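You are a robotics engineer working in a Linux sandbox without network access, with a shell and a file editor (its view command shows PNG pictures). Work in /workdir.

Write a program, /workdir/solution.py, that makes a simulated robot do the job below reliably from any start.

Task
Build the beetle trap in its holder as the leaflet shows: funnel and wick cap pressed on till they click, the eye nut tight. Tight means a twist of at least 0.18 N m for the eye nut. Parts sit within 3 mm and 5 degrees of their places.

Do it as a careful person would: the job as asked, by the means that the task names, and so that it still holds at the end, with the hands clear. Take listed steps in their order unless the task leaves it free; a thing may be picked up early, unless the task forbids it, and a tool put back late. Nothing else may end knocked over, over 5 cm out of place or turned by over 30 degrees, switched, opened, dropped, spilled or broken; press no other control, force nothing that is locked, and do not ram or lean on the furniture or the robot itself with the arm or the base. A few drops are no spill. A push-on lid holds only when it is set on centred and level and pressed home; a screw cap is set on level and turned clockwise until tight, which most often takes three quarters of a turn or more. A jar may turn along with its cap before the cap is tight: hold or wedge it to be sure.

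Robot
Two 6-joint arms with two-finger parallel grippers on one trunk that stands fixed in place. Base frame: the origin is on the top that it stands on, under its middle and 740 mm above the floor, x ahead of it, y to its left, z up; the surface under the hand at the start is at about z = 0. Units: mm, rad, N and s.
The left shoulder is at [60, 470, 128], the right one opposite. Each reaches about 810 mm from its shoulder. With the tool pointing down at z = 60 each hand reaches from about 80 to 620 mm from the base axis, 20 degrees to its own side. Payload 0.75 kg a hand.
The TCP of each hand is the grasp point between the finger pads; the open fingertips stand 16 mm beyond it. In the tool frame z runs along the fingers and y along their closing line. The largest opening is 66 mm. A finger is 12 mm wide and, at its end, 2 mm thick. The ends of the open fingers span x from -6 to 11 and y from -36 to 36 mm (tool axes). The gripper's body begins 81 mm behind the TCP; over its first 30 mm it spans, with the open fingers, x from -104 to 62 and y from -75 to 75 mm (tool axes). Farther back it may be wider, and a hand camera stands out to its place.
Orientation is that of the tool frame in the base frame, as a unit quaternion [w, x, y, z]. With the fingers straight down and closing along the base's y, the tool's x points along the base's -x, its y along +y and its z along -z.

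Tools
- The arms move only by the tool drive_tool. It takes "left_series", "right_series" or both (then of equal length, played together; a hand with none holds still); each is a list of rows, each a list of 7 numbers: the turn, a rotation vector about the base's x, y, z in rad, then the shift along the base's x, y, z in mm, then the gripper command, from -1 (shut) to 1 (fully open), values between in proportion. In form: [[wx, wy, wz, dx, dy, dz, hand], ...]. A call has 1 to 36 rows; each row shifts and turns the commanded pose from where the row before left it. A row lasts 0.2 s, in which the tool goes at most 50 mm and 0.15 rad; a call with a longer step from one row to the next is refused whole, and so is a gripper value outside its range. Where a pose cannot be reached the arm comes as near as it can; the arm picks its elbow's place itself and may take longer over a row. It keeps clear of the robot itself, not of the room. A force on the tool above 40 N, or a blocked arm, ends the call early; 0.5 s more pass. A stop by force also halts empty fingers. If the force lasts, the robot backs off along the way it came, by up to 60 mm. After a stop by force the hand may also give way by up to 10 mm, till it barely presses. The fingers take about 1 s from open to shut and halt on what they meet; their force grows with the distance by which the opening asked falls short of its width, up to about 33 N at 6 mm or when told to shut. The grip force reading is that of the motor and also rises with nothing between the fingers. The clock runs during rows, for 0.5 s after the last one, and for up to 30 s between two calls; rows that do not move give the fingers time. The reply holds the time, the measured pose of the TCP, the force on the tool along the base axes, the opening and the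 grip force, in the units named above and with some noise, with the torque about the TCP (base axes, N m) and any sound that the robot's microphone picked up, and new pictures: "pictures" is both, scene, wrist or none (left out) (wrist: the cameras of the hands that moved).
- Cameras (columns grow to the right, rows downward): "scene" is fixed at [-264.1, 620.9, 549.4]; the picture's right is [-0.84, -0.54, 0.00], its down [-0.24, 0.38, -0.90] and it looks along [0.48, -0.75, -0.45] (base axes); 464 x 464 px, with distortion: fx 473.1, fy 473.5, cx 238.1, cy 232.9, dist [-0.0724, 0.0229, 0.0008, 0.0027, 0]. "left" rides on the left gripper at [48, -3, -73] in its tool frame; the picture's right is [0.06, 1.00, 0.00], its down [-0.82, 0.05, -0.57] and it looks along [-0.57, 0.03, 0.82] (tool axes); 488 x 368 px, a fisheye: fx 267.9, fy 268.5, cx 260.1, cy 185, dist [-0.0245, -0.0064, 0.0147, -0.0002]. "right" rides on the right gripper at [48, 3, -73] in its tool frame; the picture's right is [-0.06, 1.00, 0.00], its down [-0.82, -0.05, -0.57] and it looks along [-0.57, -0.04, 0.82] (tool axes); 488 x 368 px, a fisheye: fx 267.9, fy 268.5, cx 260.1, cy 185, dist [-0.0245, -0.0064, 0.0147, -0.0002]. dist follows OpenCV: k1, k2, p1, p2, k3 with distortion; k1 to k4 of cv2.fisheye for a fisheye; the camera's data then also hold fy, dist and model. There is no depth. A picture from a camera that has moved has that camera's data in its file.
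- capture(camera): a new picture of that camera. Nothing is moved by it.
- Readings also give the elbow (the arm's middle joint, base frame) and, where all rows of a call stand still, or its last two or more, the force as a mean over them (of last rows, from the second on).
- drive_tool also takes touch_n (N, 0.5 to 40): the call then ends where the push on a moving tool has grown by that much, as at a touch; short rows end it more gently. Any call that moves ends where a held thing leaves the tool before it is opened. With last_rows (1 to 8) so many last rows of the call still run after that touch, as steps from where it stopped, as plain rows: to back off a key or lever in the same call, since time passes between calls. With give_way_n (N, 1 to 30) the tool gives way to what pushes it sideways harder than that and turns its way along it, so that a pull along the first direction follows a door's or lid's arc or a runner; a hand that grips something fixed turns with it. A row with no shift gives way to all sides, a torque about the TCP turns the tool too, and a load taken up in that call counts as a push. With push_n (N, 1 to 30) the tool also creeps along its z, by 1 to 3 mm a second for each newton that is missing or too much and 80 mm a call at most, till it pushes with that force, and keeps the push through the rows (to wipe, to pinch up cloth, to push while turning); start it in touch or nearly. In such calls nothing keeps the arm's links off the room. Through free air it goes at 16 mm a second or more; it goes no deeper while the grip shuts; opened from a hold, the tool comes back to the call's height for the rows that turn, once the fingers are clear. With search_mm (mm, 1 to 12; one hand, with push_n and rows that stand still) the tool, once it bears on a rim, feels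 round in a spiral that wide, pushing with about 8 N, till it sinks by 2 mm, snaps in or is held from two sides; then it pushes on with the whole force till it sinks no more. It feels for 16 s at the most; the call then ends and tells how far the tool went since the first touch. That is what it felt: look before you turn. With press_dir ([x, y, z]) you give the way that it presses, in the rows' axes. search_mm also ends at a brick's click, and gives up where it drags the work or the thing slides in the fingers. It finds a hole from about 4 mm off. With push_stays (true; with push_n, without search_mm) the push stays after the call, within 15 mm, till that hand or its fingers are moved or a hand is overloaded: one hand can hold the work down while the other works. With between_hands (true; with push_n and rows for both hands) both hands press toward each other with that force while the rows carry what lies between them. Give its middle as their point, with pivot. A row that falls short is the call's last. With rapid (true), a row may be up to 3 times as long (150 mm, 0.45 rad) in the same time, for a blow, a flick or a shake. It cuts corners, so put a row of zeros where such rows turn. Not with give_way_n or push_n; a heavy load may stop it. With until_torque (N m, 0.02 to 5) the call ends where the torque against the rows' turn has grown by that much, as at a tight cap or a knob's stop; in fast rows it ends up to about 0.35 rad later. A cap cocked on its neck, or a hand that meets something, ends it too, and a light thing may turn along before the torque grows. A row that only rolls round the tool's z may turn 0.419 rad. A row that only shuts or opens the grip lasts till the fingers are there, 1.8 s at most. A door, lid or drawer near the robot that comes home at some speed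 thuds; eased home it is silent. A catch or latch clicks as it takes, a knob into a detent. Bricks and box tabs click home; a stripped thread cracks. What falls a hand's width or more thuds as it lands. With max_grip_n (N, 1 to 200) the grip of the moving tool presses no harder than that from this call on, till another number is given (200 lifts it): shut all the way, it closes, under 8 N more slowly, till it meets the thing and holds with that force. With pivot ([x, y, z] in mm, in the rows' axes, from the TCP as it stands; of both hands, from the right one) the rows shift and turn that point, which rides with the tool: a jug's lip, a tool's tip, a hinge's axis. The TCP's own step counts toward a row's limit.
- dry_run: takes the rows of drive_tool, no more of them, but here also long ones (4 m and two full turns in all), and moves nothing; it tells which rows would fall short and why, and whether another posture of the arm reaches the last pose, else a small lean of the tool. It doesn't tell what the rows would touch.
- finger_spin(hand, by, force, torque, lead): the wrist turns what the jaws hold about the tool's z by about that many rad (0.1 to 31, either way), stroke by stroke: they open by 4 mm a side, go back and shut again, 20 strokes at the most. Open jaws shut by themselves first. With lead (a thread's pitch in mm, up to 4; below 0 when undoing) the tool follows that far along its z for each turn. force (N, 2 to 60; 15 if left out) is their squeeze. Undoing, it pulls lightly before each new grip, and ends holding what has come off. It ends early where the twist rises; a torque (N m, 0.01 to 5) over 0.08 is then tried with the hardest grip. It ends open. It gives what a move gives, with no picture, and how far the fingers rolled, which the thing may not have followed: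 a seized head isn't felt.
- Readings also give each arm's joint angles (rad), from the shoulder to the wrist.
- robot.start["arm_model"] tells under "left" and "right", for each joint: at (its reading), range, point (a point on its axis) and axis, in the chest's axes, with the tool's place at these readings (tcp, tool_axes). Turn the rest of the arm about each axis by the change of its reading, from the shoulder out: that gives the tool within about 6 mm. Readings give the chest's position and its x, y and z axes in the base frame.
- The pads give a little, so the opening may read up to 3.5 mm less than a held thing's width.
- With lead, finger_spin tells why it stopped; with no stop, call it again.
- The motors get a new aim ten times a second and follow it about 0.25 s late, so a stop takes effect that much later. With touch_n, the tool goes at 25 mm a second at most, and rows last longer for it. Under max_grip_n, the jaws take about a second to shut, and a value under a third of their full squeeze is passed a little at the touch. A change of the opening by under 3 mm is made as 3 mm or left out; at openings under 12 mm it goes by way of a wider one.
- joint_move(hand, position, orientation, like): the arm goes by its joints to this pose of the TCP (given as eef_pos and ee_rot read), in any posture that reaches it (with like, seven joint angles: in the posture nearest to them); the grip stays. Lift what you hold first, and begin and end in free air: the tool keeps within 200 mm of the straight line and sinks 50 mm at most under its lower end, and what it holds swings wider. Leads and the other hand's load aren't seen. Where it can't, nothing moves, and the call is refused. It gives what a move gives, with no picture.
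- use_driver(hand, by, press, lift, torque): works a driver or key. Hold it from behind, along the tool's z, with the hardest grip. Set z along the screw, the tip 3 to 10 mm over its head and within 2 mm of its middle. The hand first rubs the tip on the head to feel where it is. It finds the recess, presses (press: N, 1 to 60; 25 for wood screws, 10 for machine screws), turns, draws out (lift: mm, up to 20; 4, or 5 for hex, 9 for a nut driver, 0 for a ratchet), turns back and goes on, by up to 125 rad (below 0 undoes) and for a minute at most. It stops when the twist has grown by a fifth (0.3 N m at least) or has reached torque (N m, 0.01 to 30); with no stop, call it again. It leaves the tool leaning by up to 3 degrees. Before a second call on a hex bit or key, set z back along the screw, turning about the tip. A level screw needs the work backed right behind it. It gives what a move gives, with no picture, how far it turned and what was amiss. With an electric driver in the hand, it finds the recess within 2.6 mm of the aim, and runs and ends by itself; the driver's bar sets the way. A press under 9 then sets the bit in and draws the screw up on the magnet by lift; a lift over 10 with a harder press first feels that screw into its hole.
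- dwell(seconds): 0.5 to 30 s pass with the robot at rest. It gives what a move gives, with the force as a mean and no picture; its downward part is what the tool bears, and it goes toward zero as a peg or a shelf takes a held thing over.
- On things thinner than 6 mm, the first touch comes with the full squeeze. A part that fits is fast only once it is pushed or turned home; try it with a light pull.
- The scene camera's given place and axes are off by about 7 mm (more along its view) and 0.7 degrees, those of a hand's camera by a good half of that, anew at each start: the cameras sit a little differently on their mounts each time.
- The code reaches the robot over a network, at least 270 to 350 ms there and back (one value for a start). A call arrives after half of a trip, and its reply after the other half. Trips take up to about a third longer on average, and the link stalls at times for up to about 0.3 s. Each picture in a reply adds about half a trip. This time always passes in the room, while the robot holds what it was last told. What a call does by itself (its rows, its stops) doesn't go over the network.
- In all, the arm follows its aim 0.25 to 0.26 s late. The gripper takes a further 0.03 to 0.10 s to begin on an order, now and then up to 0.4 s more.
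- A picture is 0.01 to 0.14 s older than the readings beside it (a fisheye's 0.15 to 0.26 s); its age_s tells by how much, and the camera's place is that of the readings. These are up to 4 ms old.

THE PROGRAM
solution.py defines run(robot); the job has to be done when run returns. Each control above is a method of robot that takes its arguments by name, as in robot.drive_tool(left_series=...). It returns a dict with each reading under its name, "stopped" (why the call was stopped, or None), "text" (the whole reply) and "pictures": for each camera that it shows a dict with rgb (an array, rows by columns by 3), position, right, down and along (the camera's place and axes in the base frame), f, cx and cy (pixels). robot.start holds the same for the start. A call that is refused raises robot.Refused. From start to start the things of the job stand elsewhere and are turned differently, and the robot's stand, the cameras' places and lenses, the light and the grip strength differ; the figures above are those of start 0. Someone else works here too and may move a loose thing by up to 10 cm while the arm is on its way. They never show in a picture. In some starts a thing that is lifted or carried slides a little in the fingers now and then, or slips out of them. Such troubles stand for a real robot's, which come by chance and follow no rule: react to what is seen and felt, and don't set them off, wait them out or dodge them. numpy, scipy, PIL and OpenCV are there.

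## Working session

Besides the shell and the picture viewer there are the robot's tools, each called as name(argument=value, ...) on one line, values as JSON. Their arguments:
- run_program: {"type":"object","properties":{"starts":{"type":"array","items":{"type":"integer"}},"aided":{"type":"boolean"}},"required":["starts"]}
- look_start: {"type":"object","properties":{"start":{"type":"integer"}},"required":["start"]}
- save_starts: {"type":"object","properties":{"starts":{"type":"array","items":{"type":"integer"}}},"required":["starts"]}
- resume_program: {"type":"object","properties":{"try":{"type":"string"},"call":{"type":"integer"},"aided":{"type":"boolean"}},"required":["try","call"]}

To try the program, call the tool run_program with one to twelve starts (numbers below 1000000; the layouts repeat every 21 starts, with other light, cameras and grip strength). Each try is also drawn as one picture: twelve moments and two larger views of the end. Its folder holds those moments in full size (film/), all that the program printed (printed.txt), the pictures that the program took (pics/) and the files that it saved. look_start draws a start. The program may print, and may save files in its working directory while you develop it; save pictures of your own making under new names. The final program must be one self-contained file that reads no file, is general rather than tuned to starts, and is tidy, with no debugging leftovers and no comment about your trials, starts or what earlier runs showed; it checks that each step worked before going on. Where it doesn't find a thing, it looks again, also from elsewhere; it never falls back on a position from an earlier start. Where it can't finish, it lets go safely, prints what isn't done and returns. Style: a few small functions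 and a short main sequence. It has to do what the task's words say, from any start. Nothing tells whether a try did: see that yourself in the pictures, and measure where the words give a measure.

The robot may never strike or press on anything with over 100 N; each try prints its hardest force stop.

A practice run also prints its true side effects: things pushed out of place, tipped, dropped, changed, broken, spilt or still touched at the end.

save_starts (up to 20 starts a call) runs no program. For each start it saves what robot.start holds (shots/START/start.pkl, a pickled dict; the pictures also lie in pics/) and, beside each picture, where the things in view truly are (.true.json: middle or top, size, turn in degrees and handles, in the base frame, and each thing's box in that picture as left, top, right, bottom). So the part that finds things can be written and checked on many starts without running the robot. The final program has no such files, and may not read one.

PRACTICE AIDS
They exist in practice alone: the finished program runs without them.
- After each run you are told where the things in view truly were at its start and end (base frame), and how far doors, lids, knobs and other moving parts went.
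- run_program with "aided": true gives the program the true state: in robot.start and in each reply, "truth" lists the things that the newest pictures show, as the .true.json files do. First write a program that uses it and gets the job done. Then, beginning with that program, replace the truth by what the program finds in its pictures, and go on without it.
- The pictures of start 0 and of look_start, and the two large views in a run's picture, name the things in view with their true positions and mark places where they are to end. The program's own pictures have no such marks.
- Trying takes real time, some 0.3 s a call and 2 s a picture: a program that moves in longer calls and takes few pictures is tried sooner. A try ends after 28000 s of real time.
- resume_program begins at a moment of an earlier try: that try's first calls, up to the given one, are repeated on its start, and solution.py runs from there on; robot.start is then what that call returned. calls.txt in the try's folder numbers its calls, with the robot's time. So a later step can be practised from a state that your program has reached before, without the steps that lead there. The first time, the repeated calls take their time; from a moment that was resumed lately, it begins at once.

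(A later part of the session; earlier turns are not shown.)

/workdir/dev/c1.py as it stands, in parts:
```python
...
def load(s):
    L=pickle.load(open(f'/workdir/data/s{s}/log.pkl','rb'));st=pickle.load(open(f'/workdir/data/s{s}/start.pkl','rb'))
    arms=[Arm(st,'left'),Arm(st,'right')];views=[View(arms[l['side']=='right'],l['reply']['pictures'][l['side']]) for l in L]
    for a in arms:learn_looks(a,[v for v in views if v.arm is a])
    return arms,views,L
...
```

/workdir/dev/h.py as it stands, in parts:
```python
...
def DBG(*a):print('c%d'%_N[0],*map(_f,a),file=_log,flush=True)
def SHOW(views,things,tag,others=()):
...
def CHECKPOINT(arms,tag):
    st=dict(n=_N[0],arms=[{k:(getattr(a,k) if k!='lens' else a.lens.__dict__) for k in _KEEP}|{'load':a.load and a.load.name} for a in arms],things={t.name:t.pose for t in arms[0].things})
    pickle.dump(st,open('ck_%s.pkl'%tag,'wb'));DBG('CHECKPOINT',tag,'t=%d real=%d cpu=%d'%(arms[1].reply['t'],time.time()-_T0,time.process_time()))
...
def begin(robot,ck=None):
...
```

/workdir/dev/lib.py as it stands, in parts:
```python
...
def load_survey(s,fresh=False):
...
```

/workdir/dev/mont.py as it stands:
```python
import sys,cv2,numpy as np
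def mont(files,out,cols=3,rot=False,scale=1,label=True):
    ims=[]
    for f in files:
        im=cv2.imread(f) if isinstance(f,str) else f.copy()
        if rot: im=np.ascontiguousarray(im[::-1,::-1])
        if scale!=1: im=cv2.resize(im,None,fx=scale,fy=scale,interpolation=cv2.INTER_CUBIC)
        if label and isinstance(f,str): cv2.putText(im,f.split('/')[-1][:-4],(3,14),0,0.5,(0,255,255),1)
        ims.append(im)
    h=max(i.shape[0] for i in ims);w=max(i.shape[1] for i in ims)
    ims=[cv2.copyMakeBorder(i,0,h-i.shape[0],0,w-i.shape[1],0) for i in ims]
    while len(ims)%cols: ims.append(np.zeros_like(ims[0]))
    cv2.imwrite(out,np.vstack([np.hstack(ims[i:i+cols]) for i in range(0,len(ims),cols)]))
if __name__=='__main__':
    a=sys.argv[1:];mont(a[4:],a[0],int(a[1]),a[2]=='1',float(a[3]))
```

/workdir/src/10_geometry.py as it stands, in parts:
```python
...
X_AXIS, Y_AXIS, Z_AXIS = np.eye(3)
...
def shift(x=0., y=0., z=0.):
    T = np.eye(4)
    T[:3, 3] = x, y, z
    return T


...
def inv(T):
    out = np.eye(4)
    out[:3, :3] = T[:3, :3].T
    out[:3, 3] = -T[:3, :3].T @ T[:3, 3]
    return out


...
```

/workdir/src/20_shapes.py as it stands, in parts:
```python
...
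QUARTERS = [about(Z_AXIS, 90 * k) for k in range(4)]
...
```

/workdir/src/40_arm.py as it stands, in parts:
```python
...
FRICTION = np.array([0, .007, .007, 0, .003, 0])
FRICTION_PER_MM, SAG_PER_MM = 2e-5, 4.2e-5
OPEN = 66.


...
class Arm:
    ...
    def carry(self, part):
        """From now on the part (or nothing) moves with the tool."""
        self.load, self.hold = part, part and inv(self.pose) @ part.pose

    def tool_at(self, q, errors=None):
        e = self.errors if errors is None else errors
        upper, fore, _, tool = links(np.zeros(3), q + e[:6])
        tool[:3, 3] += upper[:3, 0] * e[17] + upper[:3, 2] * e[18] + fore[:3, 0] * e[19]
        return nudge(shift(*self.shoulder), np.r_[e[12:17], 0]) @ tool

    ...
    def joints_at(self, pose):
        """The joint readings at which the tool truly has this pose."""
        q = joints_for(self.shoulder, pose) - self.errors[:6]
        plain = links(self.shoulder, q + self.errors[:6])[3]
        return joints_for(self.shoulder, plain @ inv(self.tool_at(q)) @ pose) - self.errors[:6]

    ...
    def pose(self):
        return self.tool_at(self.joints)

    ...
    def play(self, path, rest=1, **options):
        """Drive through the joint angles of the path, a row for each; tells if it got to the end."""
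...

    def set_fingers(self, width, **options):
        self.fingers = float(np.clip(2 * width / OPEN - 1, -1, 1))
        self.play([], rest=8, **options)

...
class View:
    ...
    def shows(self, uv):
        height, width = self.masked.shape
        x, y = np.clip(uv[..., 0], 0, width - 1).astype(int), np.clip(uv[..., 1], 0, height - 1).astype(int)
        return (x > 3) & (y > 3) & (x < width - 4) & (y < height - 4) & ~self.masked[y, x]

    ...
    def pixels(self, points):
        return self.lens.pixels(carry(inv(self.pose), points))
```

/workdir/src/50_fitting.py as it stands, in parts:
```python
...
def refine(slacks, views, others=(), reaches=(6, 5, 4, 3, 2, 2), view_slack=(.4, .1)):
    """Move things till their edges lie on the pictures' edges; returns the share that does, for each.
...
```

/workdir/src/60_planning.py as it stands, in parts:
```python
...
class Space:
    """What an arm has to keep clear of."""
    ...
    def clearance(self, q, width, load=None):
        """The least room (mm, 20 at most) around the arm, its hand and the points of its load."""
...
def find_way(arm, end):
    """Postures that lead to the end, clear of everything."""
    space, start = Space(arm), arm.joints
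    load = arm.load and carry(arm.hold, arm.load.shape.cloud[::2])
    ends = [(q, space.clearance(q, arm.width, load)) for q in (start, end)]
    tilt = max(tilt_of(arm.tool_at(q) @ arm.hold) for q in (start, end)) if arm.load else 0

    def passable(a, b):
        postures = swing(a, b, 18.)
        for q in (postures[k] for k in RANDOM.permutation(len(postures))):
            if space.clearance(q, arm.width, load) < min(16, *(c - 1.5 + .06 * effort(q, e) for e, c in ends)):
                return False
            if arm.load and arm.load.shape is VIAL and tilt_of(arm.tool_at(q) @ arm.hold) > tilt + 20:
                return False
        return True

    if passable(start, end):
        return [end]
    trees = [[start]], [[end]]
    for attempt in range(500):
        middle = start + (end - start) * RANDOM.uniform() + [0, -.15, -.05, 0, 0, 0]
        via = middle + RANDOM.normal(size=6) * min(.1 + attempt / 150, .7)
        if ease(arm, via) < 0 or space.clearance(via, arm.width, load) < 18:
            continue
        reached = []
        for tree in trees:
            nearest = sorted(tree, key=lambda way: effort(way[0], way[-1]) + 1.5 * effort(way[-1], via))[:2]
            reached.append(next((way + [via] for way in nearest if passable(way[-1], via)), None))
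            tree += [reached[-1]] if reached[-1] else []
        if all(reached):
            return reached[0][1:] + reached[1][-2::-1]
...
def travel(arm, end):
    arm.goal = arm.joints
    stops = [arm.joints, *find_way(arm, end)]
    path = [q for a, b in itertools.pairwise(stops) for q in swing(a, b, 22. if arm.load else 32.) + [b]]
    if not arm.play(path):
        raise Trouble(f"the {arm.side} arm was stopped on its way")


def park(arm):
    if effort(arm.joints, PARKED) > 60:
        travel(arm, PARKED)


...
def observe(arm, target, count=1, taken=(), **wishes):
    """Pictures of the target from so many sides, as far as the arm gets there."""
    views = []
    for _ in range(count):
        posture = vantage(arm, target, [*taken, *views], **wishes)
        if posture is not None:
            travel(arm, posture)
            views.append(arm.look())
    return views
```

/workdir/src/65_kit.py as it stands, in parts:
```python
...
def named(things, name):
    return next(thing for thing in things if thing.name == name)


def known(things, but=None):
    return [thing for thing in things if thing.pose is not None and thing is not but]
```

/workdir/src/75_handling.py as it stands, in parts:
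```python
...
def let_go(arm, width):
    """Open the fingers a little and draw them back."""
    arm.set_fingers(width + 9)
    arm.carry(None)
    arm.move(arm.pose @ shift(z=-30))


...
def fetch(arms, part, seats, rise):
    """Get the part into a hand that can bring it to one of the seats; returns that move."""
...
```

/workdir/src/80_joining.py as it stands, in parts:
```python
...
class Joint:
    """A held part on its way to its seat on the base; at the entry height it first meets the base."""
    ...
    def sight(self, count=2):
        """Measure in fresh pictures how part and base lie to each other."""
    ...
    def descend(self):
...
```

```bash
cd /workdir && cat dev/h.py dev/r1.py dev/sh.py dev/lib.py dev/mkworld.py dev/p1.py dev/build.sh; ls runs data | head -100
```

```text
import pickle,os,time,re,traceback
np.set_printoptions(precision=1,suppress=True,linewidth=200)
_T0=time.time();_N=[0,0];_log=open('dbg.txt','a')
def _f(a):
    if isinstance(a,np.ndarray) and a.shape==(6,):return '['+' '.join('%.1f'%x for x in a*[1,1,1,57.3,57.3,57.3])+']'
    if isinstance(a,(np.ndarray,list,tuple)) and np.ndim(a)==1:return '['+' '.join('%.1f'%x for x in a)+']'
    if isinstance(a,(float,np.floating)):return '%.2f'%a
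    return str(a)
def DBG(*a):print('c%d'%_N[0],*map(_f,a),file=_log,flush=True)
def SHOW(views,things,tag,others=()):
    _N[1]+=1;ims=[]
    for v in views:
        uv=[seen_edges(v,t,[*things,*others,*v.hands])[1] for t in things]
        al=uv[0] if len(uv[0]) else v.pixels(things[0].middle)[None]
        c=(al.max(0)+al.min(0))/2;h=np.clip((al.max(0)-al.min(0)).max()*.6+25,50,190);size=480
        s=size/(2*h)*(-1 if v.pose[2,1]>0 else 1);M=np.array([[s,0,size/2-s*c[0]],[0,s,size/2-s*c[1]]])
        im=cv2.warpAffine(np.ascontiguousarray(v.rgb[...,::-1]),M,(size,size),flags=cv2.INTER_CUBIC);im=(255*(im/255.)**.75).astype(np.uint8)
        for u,col in zip(uv,itertools.cycle([(255,255,0),(0,255,0),(0,255,255)])):
            for p in (u@M[:,:2].T+M[:,2]):cv2.circle(im,tuple(int(x*8) for x in p),5,col,-1,cv2.LINE_AA,3)
        cv2.putText(im,'%d c%d %s %s'%(_N[1],_N[0],tag,v.arm.side),(3,14),0,.5,(0,255,255),1);ims.append(im)
    if ims:cv2.imwrite('show_%03d_%s.jpg'%(_N[1],tag),np.hstack(ims),[cv2.IMWRITE_JPEG_QUALITY,90])
    pickle.dump(dict(views=[dict(side=v.arm.side,rgb=v.rgb,pose=v.pose,width=v.width,joints=v.joints,hands=[(t.name,t.pose) for t in v.hands]) for v in views],
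      things=[(t.name,t.pose) for t in things],others=[(t.name,t.pose) for t in others],arms={v.arm.side:(v.arm.errors,v.arm.wood) for v in views}),open('show_%03d.pkl'%_N[1],'wb'))
class Counted:
    def __init__(s,robot):s.r=robot;s.start=robot.start;s.Refused=robot.Refused
    def __getattr__(s,name):
        def call(**k):
            r=getattr(s.r,name)(**k);_N[0]+=1
            if r.get('stopped'):DBG('STOPPED',r['stopped'])
            m=re.search(r'(?im)^.*(sound|heard|click|thud).*$',r.get('text') or '')
            if m:DBG('SOUND',m.group(0)[:200])
            return r
        return call
_KEEP=('errors','heading','wood','fingers','hold','goal','mount','lens','read','width')
def CHECKPOINT(arms,tag):
    st=dict(n=_N[0],arms=[{k:(getattr(a,k) if k!='lens' else a.lens.__dict__) for k in _KEEP}|{'load':a.load and a.load.name} for a in arms],things={t.name:t.pose for t in arms[0].things})
    pickle.dump(st,open('ck_%s.pkl'%tag,'wb'));DBG('CHECKPOINT',tag,'t=%d real=%d cpu=%d'%(arms[1].reply['t'],time.time()-_T0,time.process_time()))
def START():return int(re.search(r'start(\d+)',os.getcwd()).group(1))
def begin(robot,ck=None):
    robot=Counted(robot);s=START()
    if ck:
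        live=robot.start;robot.start=pickle.load(open('/workdir/data/s0/start.pkl','rb'))
    arms,things=set_up(robot)
    if ck:
        st=pickle.load(open('/workdir/runs/'+ck,'rb'));_N[0]=st['n']
        for t in things:t.pose=st['things'].get(t.name)
        for a,d in zip(arms,st['arms']):
            for k in _KEEP:
                if k!='lens':setattr(a,k,d[k])
            a.load=d['load'] and named(things,d['load'])
    else:
        st=pickle.load(open(f'/workdir/data/world{s}.pkl','rb'))
        for t in things:t.pose=st['things'].get(t.name)
        for a,e,w in zip(arms,st['errors'],st['wood']):a.errors,a.wood=e,w
        for a in arms:a.move(shift(z=max(0.,290-a.pose[2,3]))@a.pose)
    return arms,things
def run(robot):
    arms,things=begin(robot);N=lambda n:named(things,n)
    try:
        join(arms,N('jar'),N('holder'),[Q@shift(z=8) for Q in QUARTERS],28,(0,0,42));CHECKPOINT(arms,'jar')
        join(arms,N('strainer'),N('jar'),[Q@shift(z=3) for Q in QUARTERS],72,(0,0,85));CHECKPOINT(arms,'strainer')
        join(arms,N('funnel'),N('jar'),[Q@shift(z=66.5) for Q in QUARTERS],8.5,(0,0,82),12);CHECKPOINT(arms,'funnel')
    except Exception:DBG(traceback.format_exc())
import sys,glob,cv2,numpy as np
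# sh.py RUN n1 n2 ... : stack show pictures, 3 per row by default
run=sys.argv[1];ims=[];cols=4
for a in sys.argv[2:]:
    if a.startswith('c'):cols=int(a[1:]);continue
    if '_' in a:run=a;continue
    im=cv2.imread(glob.glob(f'/workdir/runs/{run}/show_{int(a):03d}_*.jpg')[0]);ims+=[im[:,k:k+480] for k in range(0,im.shape[1],480)]
while len(ims)%cols:ims.append(0*ims[0])
cv2.imwrite('/workdir/m.png',np.vstack([np.hstack(ims[i:i+cols]) for i in range(0,len(ims),cols)]))
"""offline loading of the sources and of recorded runs"""
import pickle,sys,time,glob,os
sys.path.insert(0,'/workdir/dev')
from mont import mont
for f in sorted(glob.glob('/workdir/src/*.py')):exec(compile(open(f).read(),f,'exec'))
np.set_printoptions(precision=2,suppress=True,linewidth=170)
DBG=SHOW=CHECKPOINT=lambda *a:None
class FakeRobot:
    def __init__(s,start):s.start=start
def load_survey(s,fresh=False):
    L=pickle.load(open(f'/workdir/data/s{s}/log.pkl','rb'));r=FakeRobot(pickle.load(open(f'/workdir/data/s{s}/start.pkl','rb')))
    things=[];arms=[Arm(r,'left',things),Arm(r,'right',things)];arms[0].other,arms[1].other=arms[::-1];views=[View(arms[l['side']=='right'],l['reply']['pictures'][l['side']]) for l in L]
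    f=f'/workdir/data/calib{s}.pkl'
    if fresh or not os.path.exists(f):
        calibrate(arms,views);pickle.dump(([a.errors for a in arms],[v.pose for v in views]),open(f,'wb'))
    else:
        E,P=pickle.load(open(f,'rb'))
        for a,e in zip(arms,E):a.errors=e;learn_looks(a,[v for v in views if v.arm is a])
        for v,p in zip(views,P):v.pose=p
    truth={}
    for l in L:
        for t in l['reply'].get('truth',[]):truth[(t['name'],tuple(t['centre']) if t['name']=='trap fin' else 0)]=t
    return arms,views,list(truth.values())
SHAPES={'catch jar':JAR,'drain strainer':STRAINER,'trap fin':FIN,'trap roof':ROOF,'lure vial':VIAL,'trap funnel':FUNNEL,'eye nut':NUT,'wick cap':CAP}
def overlay(v,things,size=400,half=None,others=(),label='',draw=True):
    uv=[seen_edges(v,t,[*things,*others,*v.hands])[1] for t in things];al=np.vstack(uv)
    if not len(al):al=v.pixels(things[0].middle)[None]
    if half==0:al=uv[0] if len(uv[0]) else al
    c=(al.max(0)+al.min(0))/2;h=half or (al.max(0)-al.min(0)).max()*.55+6
    s=size/(2*h)*(-1 if v.pose[2,1]>0 else 1);M=np.array([[s,0,size/2-s*c[0]],[0,s,size/2-s*c[1]]])
    im=cv2.warpAffine(np.ascontiguousarray(v.rgb[...,::-1]),M,(size,size),flags=cv2.INTER_CUBIC);im=(255*(im/255.)**.75).astype(np.uint8)
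    for u,col in zip(uv,itertools.cycle([(255,255,0),(0,255,0),(0,255,255),(255,128,128)])):
        for p in (u@M[:,:2].T+M[:,2])[:9999*draw]:cv2.circle(im,tuple(int(x*8) for x in p),6,col,-1,cv2.LINE_AA,3)
    cv2.putText(im,str(label),(3,14),0,.45,(0,255,255),1);return im
def true_pose(t):
    n=t['name'];c=t['centre'];T=shift(*c)@about(Z_AXIS,t['yaw'])
    if n=='eye nut':return T@about(X_AXIS,t['tilt'])@shift(0,0,-25.5)
    if t['tilt']>2:return None
    return T@shift(0,0,-t['size'][2]/2)
def load_world(s):
    r=FakeRobot(pickle.load(open(f'/workdir/data/s{s}/start.pkl','rb')));arms,things=set_up(r);st=pickle.load(open(f'/workdir/data/world{s}.pkl','rb'))
    for t in things:t.pose=st['things'].get(t.name)
    for a,e,w in zip(arms,st['errors'],st['wood']):a.errors,a.wood=e,w
    return arms,things
exec(open('/workdir/dev/lib.py').read())
for s in eval(sys.argv[1]):
    arms,views,truth=load_survey(s);things=set_up(arms[0].robot)[1];msg=[]
    DBG=lambda *a:msg.append('%s %d'%(a[1][:5],100*a[2]))
    find_all(views,things);print(s,*msg,[t.name for t in things if t.pose is None],sep=' | ',flush=True)
    pickle.dump(dict(things={t.name:t.pose for t in things},errors=[a.errors for a in arms],wood=[a.wood for a in arms]),open(f'data/world{s}.pkl','wb'))
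exec(open('/workdir/dev/lib.py').read())
for s in eval(sys.argv[1]):
    arms,things=load_world(s);N=lambda n:named(things,n);msg=[]
    def do(part,seats,rise):
        t0=time.time();m=part.name[:4]+':'
        if part.pose is None:part.pose=seats[0];return
        for _ in range(3):
            try:P=Planner(arms,part);move,last=P.first_move(seats,rise)
            except Trouble:m+='FAIL';part.pose=seats[0];break
            m+=' %s%d>%d'%(move.arm.side[0].upper(),slant(part.pose@move.grip.pose),slant(move.end@move.grip.pose));part.pose=move.end
            if last:break
        msg.append(m+' %ds'%(time.time()-t0))
    R12=[about(Z_AXIS,a) for a in range(0,360,30)]
    do(N('jar'),[N('holder').pose@Q@shift(z=8) for Q in QUARTERS],53)
    do(N('strainer'),[N('jar').pose@Q@shift(z=3) for Q in QUARTERS],97)
    do(N('funnel'),[N('jar').pose@Q@shift(z=66.5) for Q in QUARTERS],34)
    F=N('funnel').pose;F=F@min(QUARTERS,key=lambda Q:-(F@Q)[0,0])
    for k,Q in enumerate(QUARTERS,1):
        f=N(f'fin {k}');P=Planner(arms,f);seat=F@Q@shift(38,0,42.5)
        msg.append('f%d '%k+'/'.join(''.join(str(min(9,len(list(P.moves(None,[seat],rise,[a])))//3)) for a in arms) for rise in(135,30)));f.pose=seat
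    do(N('roof'),[F@about(Z_AXIS,-90)@shift(z=156)],58)
    do(N('nut'),[F@Q@shift(z=180) for Q in R12],35)
    do(N('vial'),[N('roof').pose@shift(30,-30,-29)@Q for Q in R12[::3]],62)
    do(N('cap'),[N('vial').pose@shift(z=50)@Q for Q in R12[::3]],30)
    print(s,*msg,sep=' | ',flush=True)
#!/bin/bash
cd /workdir; cat src/*.py dev/h.py "$1" > solution.py; python -m py_compile solution.py
data:
cal0.pkl
cal1.pkl
cal10.pkl
cal11.pkl
cal12.pkl
cal13.pkl
cal14.pkl
cal15.pkl
cal16.pkl
cal17.pkl
cal18.pkl
cal19.pkl
cal2.pkl
cal20.pkl
cal3.pkl
cal4.pkl
cal5.pkl
cal6.pkl
cal7.pkl
cal8.pkl
cal9.pkl
calib0.pkl
calib1.pkl
calib10.pkl
calib11.pkl
calib12.pkl
calib13.pkl
calib14.pkl
calib15.pkl
calib16.pkl
calib17.pkl
calib18.pkl
calib19.pkl
calib2.pkl
calib20.pkl
calib3.pkl
calib4.pkl
calib5.pkl
calib6.pkl
calib7.pkl
calib8.pkl
calib9.pkl
colours.pkl
found0.pkl
found1.pkl
found10.pkl
found11.pkl
found12.pkl
found13.pkl
found14.pkl
found15.pkl
found16.pkl
found17.pkl
found18.pkl
found19.pkl
found2.pkl
found20.pkl
found3.pkl
found4.pkl
found5.pkl
found6.pkl
found7.pkl
found8.pkl
found9.pkl
s0
s1
s10
s11
s12
s13
s14
s15
s16
s17
s18
s19
s2
s20
s3
s4
s5
s6
s7
s8
s9
world0.pkl
world1.pkl
world10.pkl
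world11.pkl
world12.pkl
world13.pkl
world14.pkl
world15.pkl
world16.pkl
world17.pkl
world18.pkl
world19.pkl
world2.pkl
world20.pkl
```

View /workdir/start0/pics/000_scene.png

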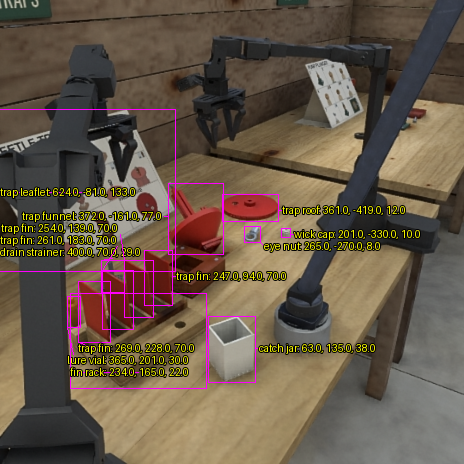

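```bash
cd /workdir && ls; ls runs; cat runs/016_start0/dbg.txt | cut -c1-220
```

```text
__pycache__
data
dev
m.png
m0.png
m1.png
m2.png
pics
runs
shots
solution.py
src
start0
t.py
tab.py
002_start1
004_start0
005_start0
006_start0
007_start0
007_start3
008_start3
009_start3
010_start3
011_start3
012_start0
012_start10
013_start1
013_start11
013_start12
013_start13
013_start2
013_start3
013_start4
013_start5
013_start6
013_start7
013_start8
013_start9
014_start14
014_start15
014_start16
014_start17
014_start18
014_start19
014_start20
015_start0
016_start0
016_start2
017_start2
c2 move jar left True 0.48 0.20
c6 recheck jar 0.90 [1.6 -0.2 -0.6 -0.1 -0.4 -0.2]
c8 take 25 [-0.2 0.4 0.6 -0.3 0.2 0.1]
c9 take 8 [0.7 0.2 0.5 0.2 -0.1 -0.1]
c10 take 0 [0.2 0.1 -0.1 0.2 -0.1 -0.3]
c11 grip jar 53.00 54.00 18.90
c21 sight 0.72 0.56 [0.7 0.3 0.4 0.2 0.1 -0.1] [0.2 -0.1 0.2 0.5 -0.2 -0.0]
c22 above 10 [-1.7 -1.4 38.0 -0.1 -0.0 -0.1]
c23 above 6 [0.1 -0.0 34.4 -0.0 0.1 -0.1]
c24 above 3 [0.1 0.1 30.6 -0.0 0.1 -0.0]
c25 in [0.2 -0.1 21.5 -0.0 0.1 -0.0] [6.9 -17.2 0.6]
c26 low [0.6 -0.4 1.1 0.1 -0.0 0.0] [7.6 -15.7 8.4]
c27 pressed [0.4 -0.3 0.9 0.5 0.2 0.2] t: 75.5
left_eef_pos: [279.1, -49.3, 66.2]
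left_ee_rot: [0.021, 1.0, -0.004, 0.02]
left_wrist_force: [7.1, -17.5, 11.9]
left_torque: [0.59, 0.14, 0.05]
left_grip_width: 53.0
left_gripper_force: 18.9
left_joint angles: [1.178, 0.787, 0.0, 0.89, -0.021, 1.41, -1.969]
left_elbow: [157.0, 234.9, 297.8]
right_eef_pos: [184.9, -60.7, 80.7]
right_ee_rot: [0.282, 0.525, 0.662, 0.455]
right_wrist_force: [2.7, -8.3, 2.2]
right_torque: [0.03, 0.21, 0.24]
right_grip_width: 66.0
right_gripper_force: 0.0
right_joint angles: [1.7, 0.332, 0.0, 2.094, -1.422, 1.103, -2.255]
right_elbow: [40.0, -317.1, 392.0]
left joints allow a turn about the tool's z of: [1.047, -4.887]
chest position: [0.0, -0.2, 128.0]
chest axes: [[1.0, 0.0, 0.0001], [0.0, 1.0, 0.0], [-0.0001, 0.0, 1.0]]
c34 seated 0.70 0.58 [1.2 -0.4 0.3 0.6 -1.0 0.1]
c34 CHECKPOINT jar t=91 real=81 cpu=7
c34 move strainer left True 9.82 10.19
c38 recheck strainer 0.83 [-0.4 -1.3 -0.3 -0.2 0.1 -0.1]
c40 take 25 [2.0 2.2 3.9 -0.2 -0.2 0.3]
c41 take 8 [1.2 -0.6 1.1 -0.3 -0.4 0.1]
c42 take 0 [-0.4 -1.5 -0.7 0.1 -0.1 -0.1]
c43 grip strainer 8.40 9.40 33.10
c53 sight 0.69 0.79 [0.1 1.2 1.0 -0.1 0.4 -0.3] [0.2 0.4 0.3 0.1 -0.8 -0.0]
c54 above 10 [0.5 -1.6 82.2 0.5 0.4 0.1]
c55 above 6 [0.5 -0.2 77.7 -0.1 -0.1 -0.3]
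c56 above 3 [-1.4 0.1 74.7 -0.1 0.3 -0.3]
c57 in [-0.3 0.5 64.5 -0.0 0.0 0.2] [7.1 -15.7 2.7]
c58 low [0.8 0.3 8.7 -0.3 0.2 0.6] [1.3 -2.6 4.2]
c59 pressed [1.0 0.4 2.4 -0.3 0.2 0.7] t: 176.3
left_eef_pos: [282.8, -52.1, 65.8]
left_ee_rot: [0.086, 0.7, 0.706, -0.061]
left_wrist_force: [1.9, -2.8, 3.1]
left_torque: [0.21, 0.09, -0.01]
left_grip_width: 8.4
left_gripper_force: 33.3
left_joint angles: [1.148, 0.677, 0.0, 1.108, 0.056, 1.155, -0.431]
left_elbow: [155.9, 256.1, 325.2]
right_eef_pos: [346.9, -66.7, 132.4]
right_ee_rot: [0.088, 0.68, -0.583, -0.436]
right_wrist_force: [-15.1, -11.6, -1.4]
right_torque: [0.0, -0.28, -0.22]
right_grip_width: 66.0
right_gripper_force: 0.1
right_joint angles: [0.653, 0.719, 0.0, 1.058, 0.84, 1.758, -1.082]
right_elbow: [252.7, -322.9, 315.0]
left joints allow a turn about the tool's z of: [2.618, -3.491]
chest position: [0.0, -0.2, 128.0]
chest axes: [[1.0, 0.0, 0.0], [0.0, 1.0, 0.0], [0.0, 0.0, 1.0]]
c68 seated 0.02 0.28 [1.7 1.5 2.8 0.7 -1.5 0.4]
c68 CHECKPOINT strainer t=220 real=210 cpu=21
c68 move funnel right True 24.12 28.60
c73 recheck funnel 0.72 [-0.5 -0.4 -0.4 -0.4 -0.6 -0.4]
c75 take 25 [-0.7 -0.9 -1.0 -0.1 0.4 0.0]
c76 take 8 [0.5 -0.2 0.9 0.0 -0.2 -0.1]
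c77 take 0 [0.9 0.3 2.1 0.2 -0.2 0.3]
c78 grip funnel 20.40 20.60 33.10
c80 STOPPED stopped in row 22 (right hand): the held thing left the tool; the commanded pose is now the measured one
c80 Traceback (most recent call last):
  File "solution.py", line 1339, in run
    join(arms,N('funnel'),N('jar'),[Q@shift(z=66.5) for Q in QUARTERS],8.5,(0,0,82),12);CHECKPOINT(arms,'funnel')
    ~~~~^^^^^^^^^^^^^^^^^^^^^^^^^^^^^^^^^^^^^^^^^^^^^^^^^^^^^^^^^^^^^^^^^^^^^^^^^^^^^^^
  File "solution.py", line 1251, in join
    travel(arm, arm.joints_at(joint.tool_at(entry + 25)))
    ~~~~~~^^^^^^^^^^^^^^^^^^^^^^^^^^^^^^^^^^^^^^^^^^^^^^^
  File "solution.py", line 887, in travel
    raise Trouble(f"the {arm.side} arm was stopped on its way")
<run_path>.Trouble: the right arm was stopped on its way
```

```bash
cd /workdir && cat runs/016_start2/dbg.txt | cut -c1-260 | tail -40; ls runs/016_start2
```

```text
right_elbow: [141.9, -356.1, 400.0]
right joints allow a turn about the tool's z of: [3.665, -2.269]
chest position: [0.1, 0.1, 128.2]
chest axes: [[1.0, 0.0, 0.0001], [0.0, 1.0, 0.0], [-0.0001, 0.0, 1.0]]
c86 seated 0.00 0.65 [-0.2 1.2 1.5 -0.5 1.0 0.7]
c86 CHECKPOINT strainer t=252 real=235 cpu=24
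c86 move funnel right True 0.35 1.61
c91 recheck funnel 0.57 [0.8 0.2 0.2 0.3 -0.3 3.2]
c93 take 25 [-1.8 0.1 0.8 -0.1 0.1 -0.4]
c94 take 8 [-0.4 0.1 -0.5 0.1 -0.2 0.1]
c95 take 0 [0.7 0.6 0.6 0.1 -0.2 0.1]
c96 grip funnel 20.60 20.60 33.00
c105 sight 0.61 0.58 [-0.2 0.7 1.3 0.9 0.8 -0.7] [-0.5 0.2 0.1 0.1 -0.4 0.3]
c106 above 10 [0.5 -0.2 17.9 -0.3 -0.3 0.1]
c107 above 6 [-0.3 -0.1 13.2 -0.0 0.2 0.1]
c108 above 3 [-0.2 0.0 13.0 -0.0 0.2 0.1]
c109 in [-0.2 0.6 5.3 -0.0 0.2 0.1] [0.8 1.1 3.9]
c110 low [0.6 0.9 5.6 0.2 0.0 0.1] [-5.3 -6.2 -4.9]
c111 pressed [-1.5 -2.9 1.6 -1.1 1.0 0.0] t: 356.2
left_eef_pos: [394.8, -5.8, 178.6]
left_ee_rot: [0.547, 0.788, -0.275, -0.074]
left_wrist_force: [2.4, -0.7, 4.2]
left_torque: [0.1, -0.19, 0.28]
left_grip_width: 18.4
left_gripper_force: 0.1
left_joint angles: [0.641, 0.656, 0.0, 1.159, 1.211, 1.319, 2.775]
left_elbow: [244.9, 332.0, 329.0]
right_eef_pos: [288.3, -148.0, 198.5]
right_ee_rot: [0.006, 0.999, 0.041, -0.003]
right_wrist_force: [2.6, 1.7, 21.4]
right_torque: [-0.48, 0.31, 0.0]
right_grip_width: 20.6
right_gripper_force: 33.5
right_joint angles: [0.955, 0.131, 0.0, 1.506, -0.002, 1.518, -2.271]
right_elbow: [117.0, -390.1, 418.0]
right joints allow a turn about the tool's z of: [5.236, -0.698]
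chest position: [0.1, 0.1, 128.2]
chest axes: [[1.0, 0.0, 0.0002], [0.0, 1.0, -0.0001], [-0.0002, 0.0001, 1.0]]
c119 seated 0.51 0.47 [-3.2 0.6 5.0 0.3 0.5 -1.4]
c119 CHECKPOINT funnel t=363 real=349 cpu=30
calls.txt
ck_funnel.pkl
ck_jar.pkl
ck_strainer.pkl
dbg.txt
film
film.png
pics
printed.txt
show_001.pkl
show_001_recheck.jpg
show_002.pkl
show_002_sight.jpg
show_003.pkl
show_003_seated.jpg
show_004.pkl
show_004_recheck.jpg
show_005.pkl
show_005_recheck.jpg
show_006.pkl
show_006_sight.jpg
show_007.pkl
show_007_seated.jpg
show_008.pkl
show_008_recheck.jpg
show_009.pkl
show_009_sight.jpg
show_010.pkl
show_010_seated.jpg
solution.py
```

```bash
cd /workdir && ls pics data/s0 shots | head -60; ls -la m*.png; cat runs/016_start2/printed.txt | tail -30; cat runs/016_start2/calls.txt | tail -22 | cut -c1-200
```

```text
data/s0:
calls.txt
film
film.png
log.pkl
pics
printed.txt
solution.py
start.pkl

pics:

shots:
0
1
10
11
12
13
14
15
16
17
18
19
2
20
3
4
5
6
7
8
9
-rw-r--r-- 1 agent agent 3935894 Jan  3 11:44 m.png
-rw-r--r-- 1 agent agent 1995421 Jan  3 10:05 m0.png
-rw-r--r-- 1 agent agent 2064221 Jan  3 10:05 m1.png
-rw-r--r-- 1 agent agent 2059705 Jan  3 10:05 m2.png
98 316.7 s drive_tool
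99 318.1 s drive_tool
100 327.4 s drive_tool
101 327.8 s capture
102 336.9 s drive_tool
103 342.4 s drive_tool
104 342.8 s capture
105 343.4 s capture
106 346.0 s drive_tool
107 347.5 s drive_tool
108 348.7 s drive_tool
109 351.4 s drive_tool
110 352.7 s drive_tool
111 356.2 s drive_tool
112 359.2 s drive_tool
113 361.9 s drive_tool
114 363.8 s drive_tool
115 366.9 s drive_tool
116 367.2 s capture
117 375.9 s drive_tool
118 383.1 s drive_tool
119 383.5 s capture
```

```bash
cd /workdir && python dev/sh.py 016_start2 9 10 c3
```

```text
(no output)
```

View /workdir/m.png

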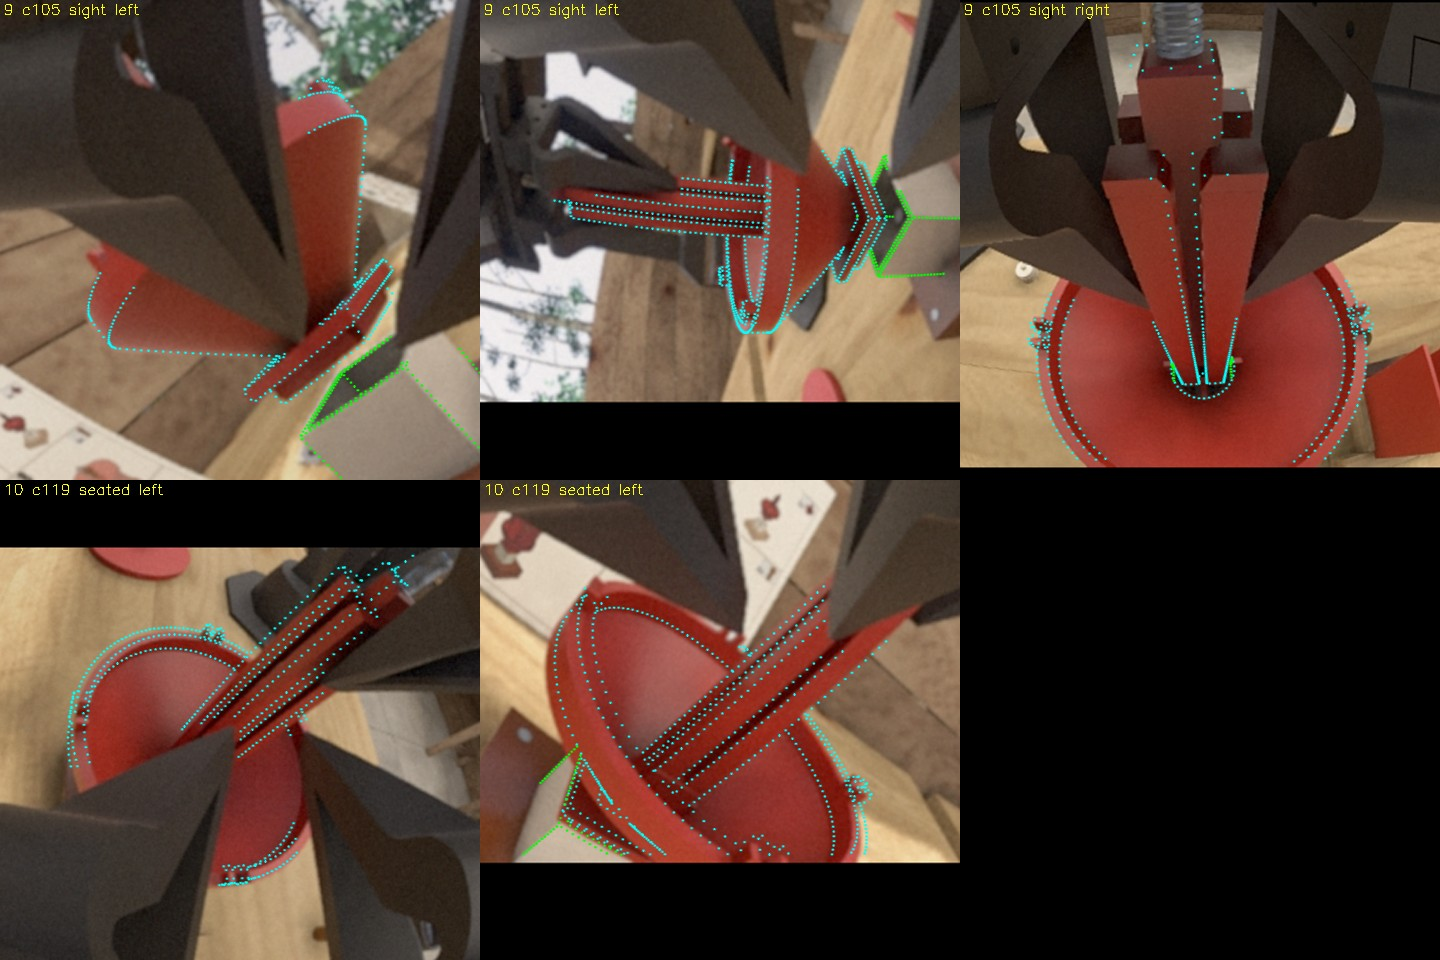

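```bash
cd /workdir && cat dev/rect.py; cat shots/0/pics/000_scene.true.json | head -c 2500; ls runs/012_start0 runs/011_start3 runs/009_start3 | head -70
```

```text
exec(open('/workdir/dev/lib.py').read())
LENS=Lens(pickle.load(open('/workdir/data/s0/start.pkl','rb'))['pictures']['left'])
def rect(l,T,u,v,ur,vr,off=(0,0,0),sc=3,grid=10,gamma=.6):
    """picture of the plane off+a*u+b*v in frame T; a to the right, b downward"""
    a,b=np.meshgrid(np.arange(ur[0],ur[1],1/sc),np.arange(vr[0],vr[1],np.sign(vr[1]-vr[0])/sc))
    P=np.array(off)+a[...,None]*u+b[...,None]*v;uv=LENS.pixels(carry(inv(l['pose'])@T,P)).astype(np.float32)
    im=cv2.remap(np.ascontiguousarray(l['rgb'][...,::-1]),uv,None,cv2.INTER_CUBIC);im=(255*(im/255.)**gamma).astype(np.uint8);o=im.copy()
    for x in range(int(np.ceil(ur[0]/grid))*grid,int(ur[1]),grid):
        p=int((x-ur[0])*sc);cv2.line(o,(p,0),(p,9999),(0,0,255) if x==0 else (255,255,0),1)
    for y in range(int(np.ceil(min(vr)/grid))*grid,int(max(vr)),grid):
        p=int(abs(y-vr[0])*sc);cv2.line(o,(0,p),(9999,p),(0,0,255) if y==0 else (255,255,0),1)
    im=cv2.addWeighted(im,.72,o,.28,0)
    for x in range(int(np.ceil(ur[0]/grid/2))*grid*2,int(ur[1]),grid*2):cv2.putText(im,str(x),(int((x-ur[0])*sc)-8,10),0,.35,(0,0,255),1)
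    for y in range(int(np.ceil(min(vr)/grid/2))*grid*2,int(max(vr)),grid*2):cv2.putText(im,str(y),(0,int(abs(y-vr[0])*sc)+4),0,.35,(0,0,255),1)
    return im
{"time_s": 0.0, "things": [{"name": "catch jar", "centre": [63.0, 135.0, 38.0], "size": [54.0, 54.0, 75.0], "yaw": 152.0, "tilt": 0, "foot_top_z": [0.0, 75.0], "box": [208, 316, 255, 382]}, {"name": "drain strainer", "centre": [400.0, 70.0, 29.0], "size": [45.0, 45.0, 58.0], "yaw": 140.0, "tilt": 0, "foot_top_z": [0.0, 58.0], "box": [101, 260, 124, 292]}, {"name": "trap fin", "centre": [269.0, 228.0, 70.0], "size": [66.0, 3.0, 124.0], "yaw": -9.0, "tilt": 0, "foot_top_z": [8.0, 132.0], "box": [78, 281, 110, 342]}, {"name": "trap fin", "centre": [261.0, 183.0, 70.0], "size": [66.0, 3.0, 124.0], "yaw": -9.0, "tilt": 0, "foot_top_z": [8.0, 132.0], "box": [102, 270, 133, 329]}, {"name": "trap fin", "centre": [254.0, 139.0, 70.0], "size": [66.0, 3.0, 124.0], "yaw": -9.0, "tilt": 0, "foot_top_z": [8.0, 132.0], "box": [124, 260, 153, 317]}, {"name": "trap fin", "centre": [247.0, 94.0, 70.0], "size": [66.0, 3.0, 124.0], "yaw": -9.0, "tilt": 0, "foot_top_z": [8.0, 132.0], "box": [144, 250, 172, 305]}, {"name": "trap roof", "centre": [361.0, -419.0, 12.0], "size": [157.0, 157.0, 24.0], "yaw": 63.0, "tilt": 0, "foot_top_z": [0.0, 24.0], "box": [222, 194, 278, 221]}, {"name": "lure vial", "centre": [365.0, 201.0, 30.0], "size": [26.0, 26.0, 60.0], "yaw": -74.0, "tilt": 0, "foot_top_z": [0.0, 60.0], "box": [67, 296, 80, 327]}, {"name": "trap funnel", "centre": [372.0, -161.0, 77.0], "size": [136.0, 136.0, 198.0], "yaw": 162.0, "tilt": 54, "foot_top_z": [-36.0, 190.0], "box": [168, 183, 223, 254]}, {"name": "eye nut", "centre": [265.0, -270.0, 8.0], "size": [35.0, 20.0, 51.0], "yaw": -174.0, "tilt": 104, "foot_top_z": [-8.0, 24.0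], "box": [244, 226, 260, 242]}, {"name": "wick cap", "centre": [201.0, -330.0, 10.0], "size": [22.0, 22.0, 19.0], "yaw": -147.0, "tilt": 0, "foot_top_z": [0.0, 19.0], "box": [281, 228, 290, 237]}, {"name": "fin rack", "centre": [234.0, 165.0, 22.0], "size": [190.0, 140.0, 44.0], "yaw": -99.0, "tilt": 0, "foot_top_z": [0.0, 44.0], "box": [70, 293, 206, 388]}, {"name": "trap leaflet", "centre": [624.0, -81.0, 133.0], "size": [420.0, 193.0, 265.0], "yaw": -90.0, "tilt": 0, "foot_top_z": [0.0, 265.0], "box": [-5, 109, 175, 271]}]}runs/009_start3:
calls.txt
film
film.png
o.txt
pics
printed.txt
solution.py

runs/011_start3:
calls.txt
film
film.png
o.txt
pics
printed.txt
solution.py

runs/012_start0:
calls.txt
film
film.png
log.pkl
pics
printed.txt
solution.py
start.pkl
```

```bash
cd /workdir && ls runs/005_start0/pics runs/006_start0/pics runs/007_start0/pics runs/004_start0/pics 2>/dev/null| head -60; cat > /tmp/lf.py <<'E'
exec(open('/workdir/dev/lib.py').read())
best=[]
for s in range(21):
    arms,views,truth=load_survey(s);W=pickle.load(open(f'data/world{s}.pkl','rb'))['things'];T=W['leaflet']
    for v in views:
        c=carry(T,[[-96,-210,0],[-96,210,0],[92,-210,265],[92,210,265],[0,0,132]]);uv=v.pixels(c)
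        g=carry(T,[[-96+188*a,y,265*a] for a in np.linspace(0,1,8) for y in np.linspace(-210,210,10)])
        best.append((v.shows(v.pixels(g)).mean()*cv2.contourArea(cv2.convexHull(v.pixels(g).astype(np.float32))),s,v,T))
best.sort(key=lambda b:-b[0]);ims=[]
for sc,s,v,T in best[:2]:
    a,y=np.meshgrid(np.linspace(1,0,650),np.linspace(210,-210,840),indexing='ij')
    uv=v.pixels(carry(T,np.dstack([-96+188*a,y,265*a]))).astype(np.float32)
    ims.append(cv2.remap(np.ascontiguousarray(v.rgb[...,::-1]),uv,None,cv2.INTER_CUBIC));print(sc,s)
cv2.imwrite('m.png',np.hstack(ims))
E
OMP_NUM_THREADS=1 python /tmp/lf.py
```

```text
runs/004_start0/pics:
000_left.json
000_left.png
000_right.json
000_right.png
000_scene.json
000_scene.png
004_right.json
004_right.png
006_right.json
006_right.png
008_right.json
008_right.png
011_right.json
011_right.png
013_right.json
013_right.png
015_right.json
015_right.png
018_right.json
018_right.png
020_right.json
020_right.png
022_right.json
022_right.png
025_right.json
025_right.png
027_right.json
027_right.png
029_right.json
029_right.png
032_right.json
032_right.png

runs/005_start0/pics:
000_left.json
000_left.png
000_right.json
000_right.png
000_scene.json
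000_scene.png
004_right.json
004_right.png
006_right.json
006_right.png
009_right.json
009_right.png
012_right.json
012_right.png
014_right.json
014_right.png
017_right.json
017_right.png
019_right.json
019_right.png
022_right.json
022_right.png
025_right.json
025_right.png
027_right.json
46936.78480579056 1
46540.212752752384 11
```

View /workdir/m.png

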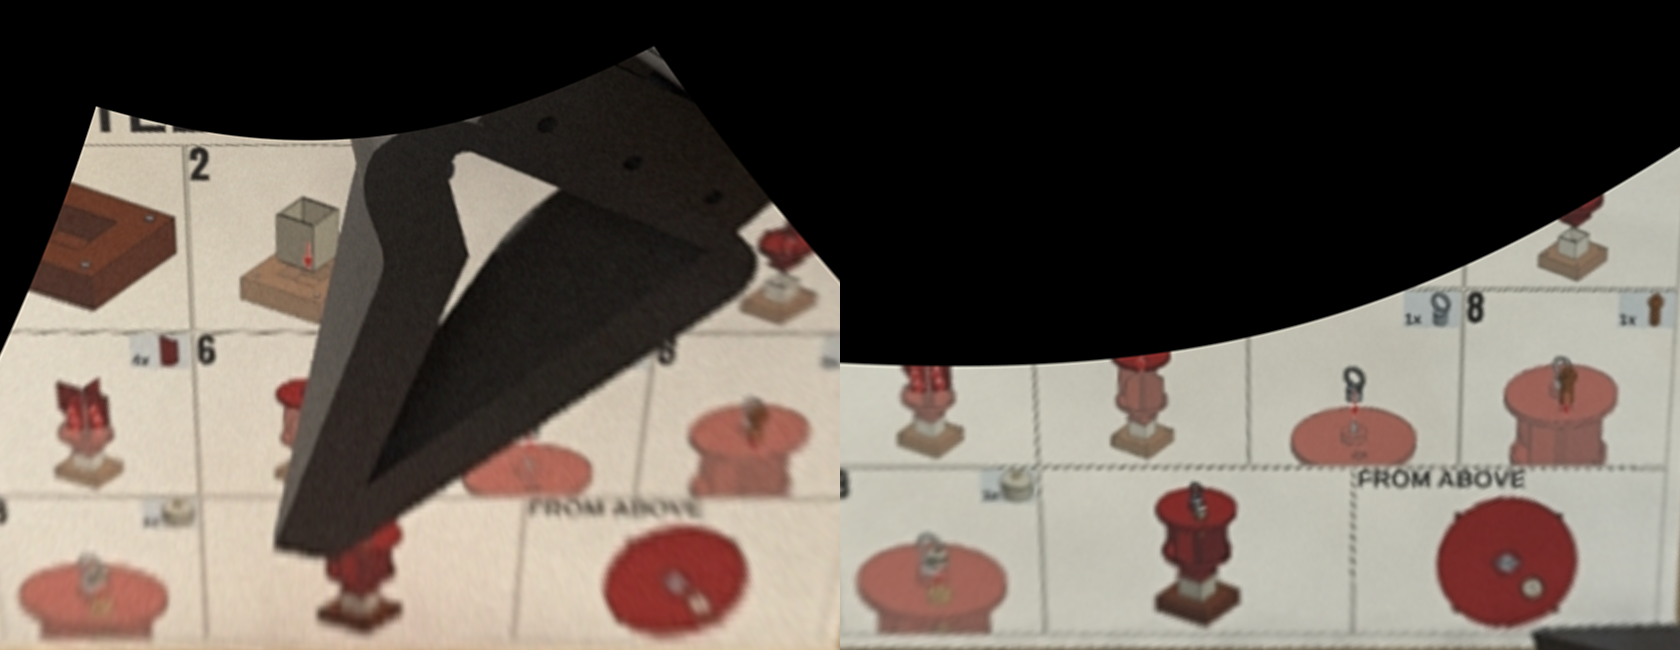

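```bash
cd /workdir && python - <<'E'
import re
p='src/40_arm.py';s=open(p).read()
s=s.replace('''FRICTION_PER_MM, SAG_PER_MM = 2e-5, 4.2e-5
''','''FRICTION_PER_MM, SAG_PER_MM = 2e-5, 4.2e-5
STIFFNESS = np.array([130, 275, 400, 38, 80, 10]) * 1e3
''')
s=s.replace('''    def set_fingers(self''','''    def push(self, pose, force, point, rows=12):
        """Aim beyond the pose by as much as the joints give under this force at this point."""
        q, local = self.joints_at(pose), carry(inv(pose), point)
        levers = [(carry(self.tool_at(q + d), local) - carry(self.tool_at(q), local)) * 1e4 for d in np.eye(6) * 1e-4]
        return self.play(np.linspace(self.goal, q + levers @ force / STIFFNESS, rows + 1)[1:], rest=2)

    def set_fingers(self''')
open(p,'w').write(s)
p='src/60_planning.py';s=open(p).read()
s=s.replace('''    views = []
    for _ in range(count):
        posture''','''    views = []
    arm.fingers = arm.fingers if arm.load else 1.
    for _ in range(count):
        posture''')
s=s.replace("if space.clearance(q, arm.width, load) < min(16","if space.clearance(q, width, load) < min(16").replace("space.clearance(via, arm.width, load)","space.clearance(via, width, load)").replace("ends = [(q, space.clearance(q, arm.width, load))","ends = [(q, space.clearance(q, width, load))").replace("    space, start = Space(arm), arm.joints\n","    space, start, width = Space(arm), arm.joints, max(arm.width, (arm.fingers + 1) * OPEN / 2)\n")
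open(p,'w').write(s)
E
cat > dev/r3.py <<'E'
def run(robot):
    arms,things=begin(robot,'016_start2/ck_strainer.pkl');N=lambda n:named(things,n)
    try:
        part,base,entry=N('funnel'),N('jar'),8.5
        move=fetch(arms,part,[base.pose@Q@shift(z=66.5) for Q in QUARTERS],entry+25);arm=move.arm
        joint=Joint(arm,base,inv(base.pose)@move.end,entry,(0,0,82))
        travel(arm,arm.joints_at(joint.tool_at(entry+25)));arm.move(joint.tool_at(entry+15))
        joint.sight();joint.descend()
        for F in (4,8,12,16,20,24,28,32):
            ok=arm.push(joint.tool_at(0),-F*Z_AXIS,part.pose[:3,3],4)
            DBG('push',F,joint.offset,arm.reply[arm.side+'_wrist_force'],arm.reply[arm.side+'_torque']*10)
            if not ok or 'click' in arm.reply['text']:print(arm.reply['text'],list(arm.reply));break
        arm.push(joint.tool_at(0),0*Z_AXIS,part.pose[:3,3],4);DBG('eased',joint.offset)
        joint.sight();DBG('off',joint.offset)
        let_go(arm,move.grip.width);park(arm)
        views=observe(arm.other,part.middle,2,distance=200)
        support=refine({part:(3,3,2,2),base:(2,1,.5,1)},views,known(things),(12,10,8,6,4,3,2,2),(1.5,.3))
        DBG('seated',*support.values(),joint.offset);SHOW(views,[part,base],'seated',known(things))
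        CHECKPOINT(arms,'funnel')
    except Exception:DBG(traceback.format_exc())
E
dev/build.sh dev/r3.py
```

```text
(no output)
```

resume_program(try="016_start2", call=86)

```text
start 2: the program ran to its end; ended at 418 s after 49 calls; force stops 0; side effects: none; picture: runs/018_start2/film.png
truly, at the start (base frame, mm): catch jar middle [174.0, -129.0, 38.0], turned 69.0 degrees; drain strainer middle [359.0, 244.0, 29.0], turned -9.0 degrees; trap fin middle [331.0, 122.0, 70.0], turned 2.0 degrees; trap fin middle [332.0, 77.0, 70.0], turned 2.0 degrees; trap fin middle [334.0, 32.0, 70.0], turned 2.0 degrees; trap fin middle [335.0, -13.0, 70.0], turned 2.0 degrees; trap roof middle [304.0, -524.0, 12.0], turned -41.0 degrees; lure vial middle [105.0, -19.0, 30.0], turned -98.0 degrees; trap funnel middle [290.0, -310.0, 99.0], turned -90.0 degrees; eye nut middle [467.0, -287.0, 8.0], turned 43.0 degrees; wick cap middle [163.0, -321.0, 10.0], turned 110.0 degrees
truly, at the end (base frame, mm): catch jar middle [290.0, -139.0, 46.0], turned -90.0 degrees; trap fin middle [331.0, 122.0, 70.0], turned 2.0 degrees; trap fin middle [332.0, 77.0, 70.0], turned 2.0 degrees; trap fin middle [334.0, 32.0, 70.0], turned 2.0 degrees; trap fin middle [335.0, -13.0, 70.0], turned 2.0 degrees; trap roof middle [304.0, -524.0, 12.0], turned -41.0 degrees; lure vial middle [105.0, -19.0, 30.0], turned -98.0 degrees; trap funnel middle [290.0, -139.0, 174.0], turned 91.0 degrees; eye nut middle [467.0, -287.0, 8.0], turned 43.0 degrees; wick cap middle [163.0, -321.0, 10.0], turned 110.0 degrees; fin rack middle [309.0, 54.0, 22.0], turned -88.0 degrees; trap leaflet middle [563.0, -16.0, 133.0], turned -80.0 degrees
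```

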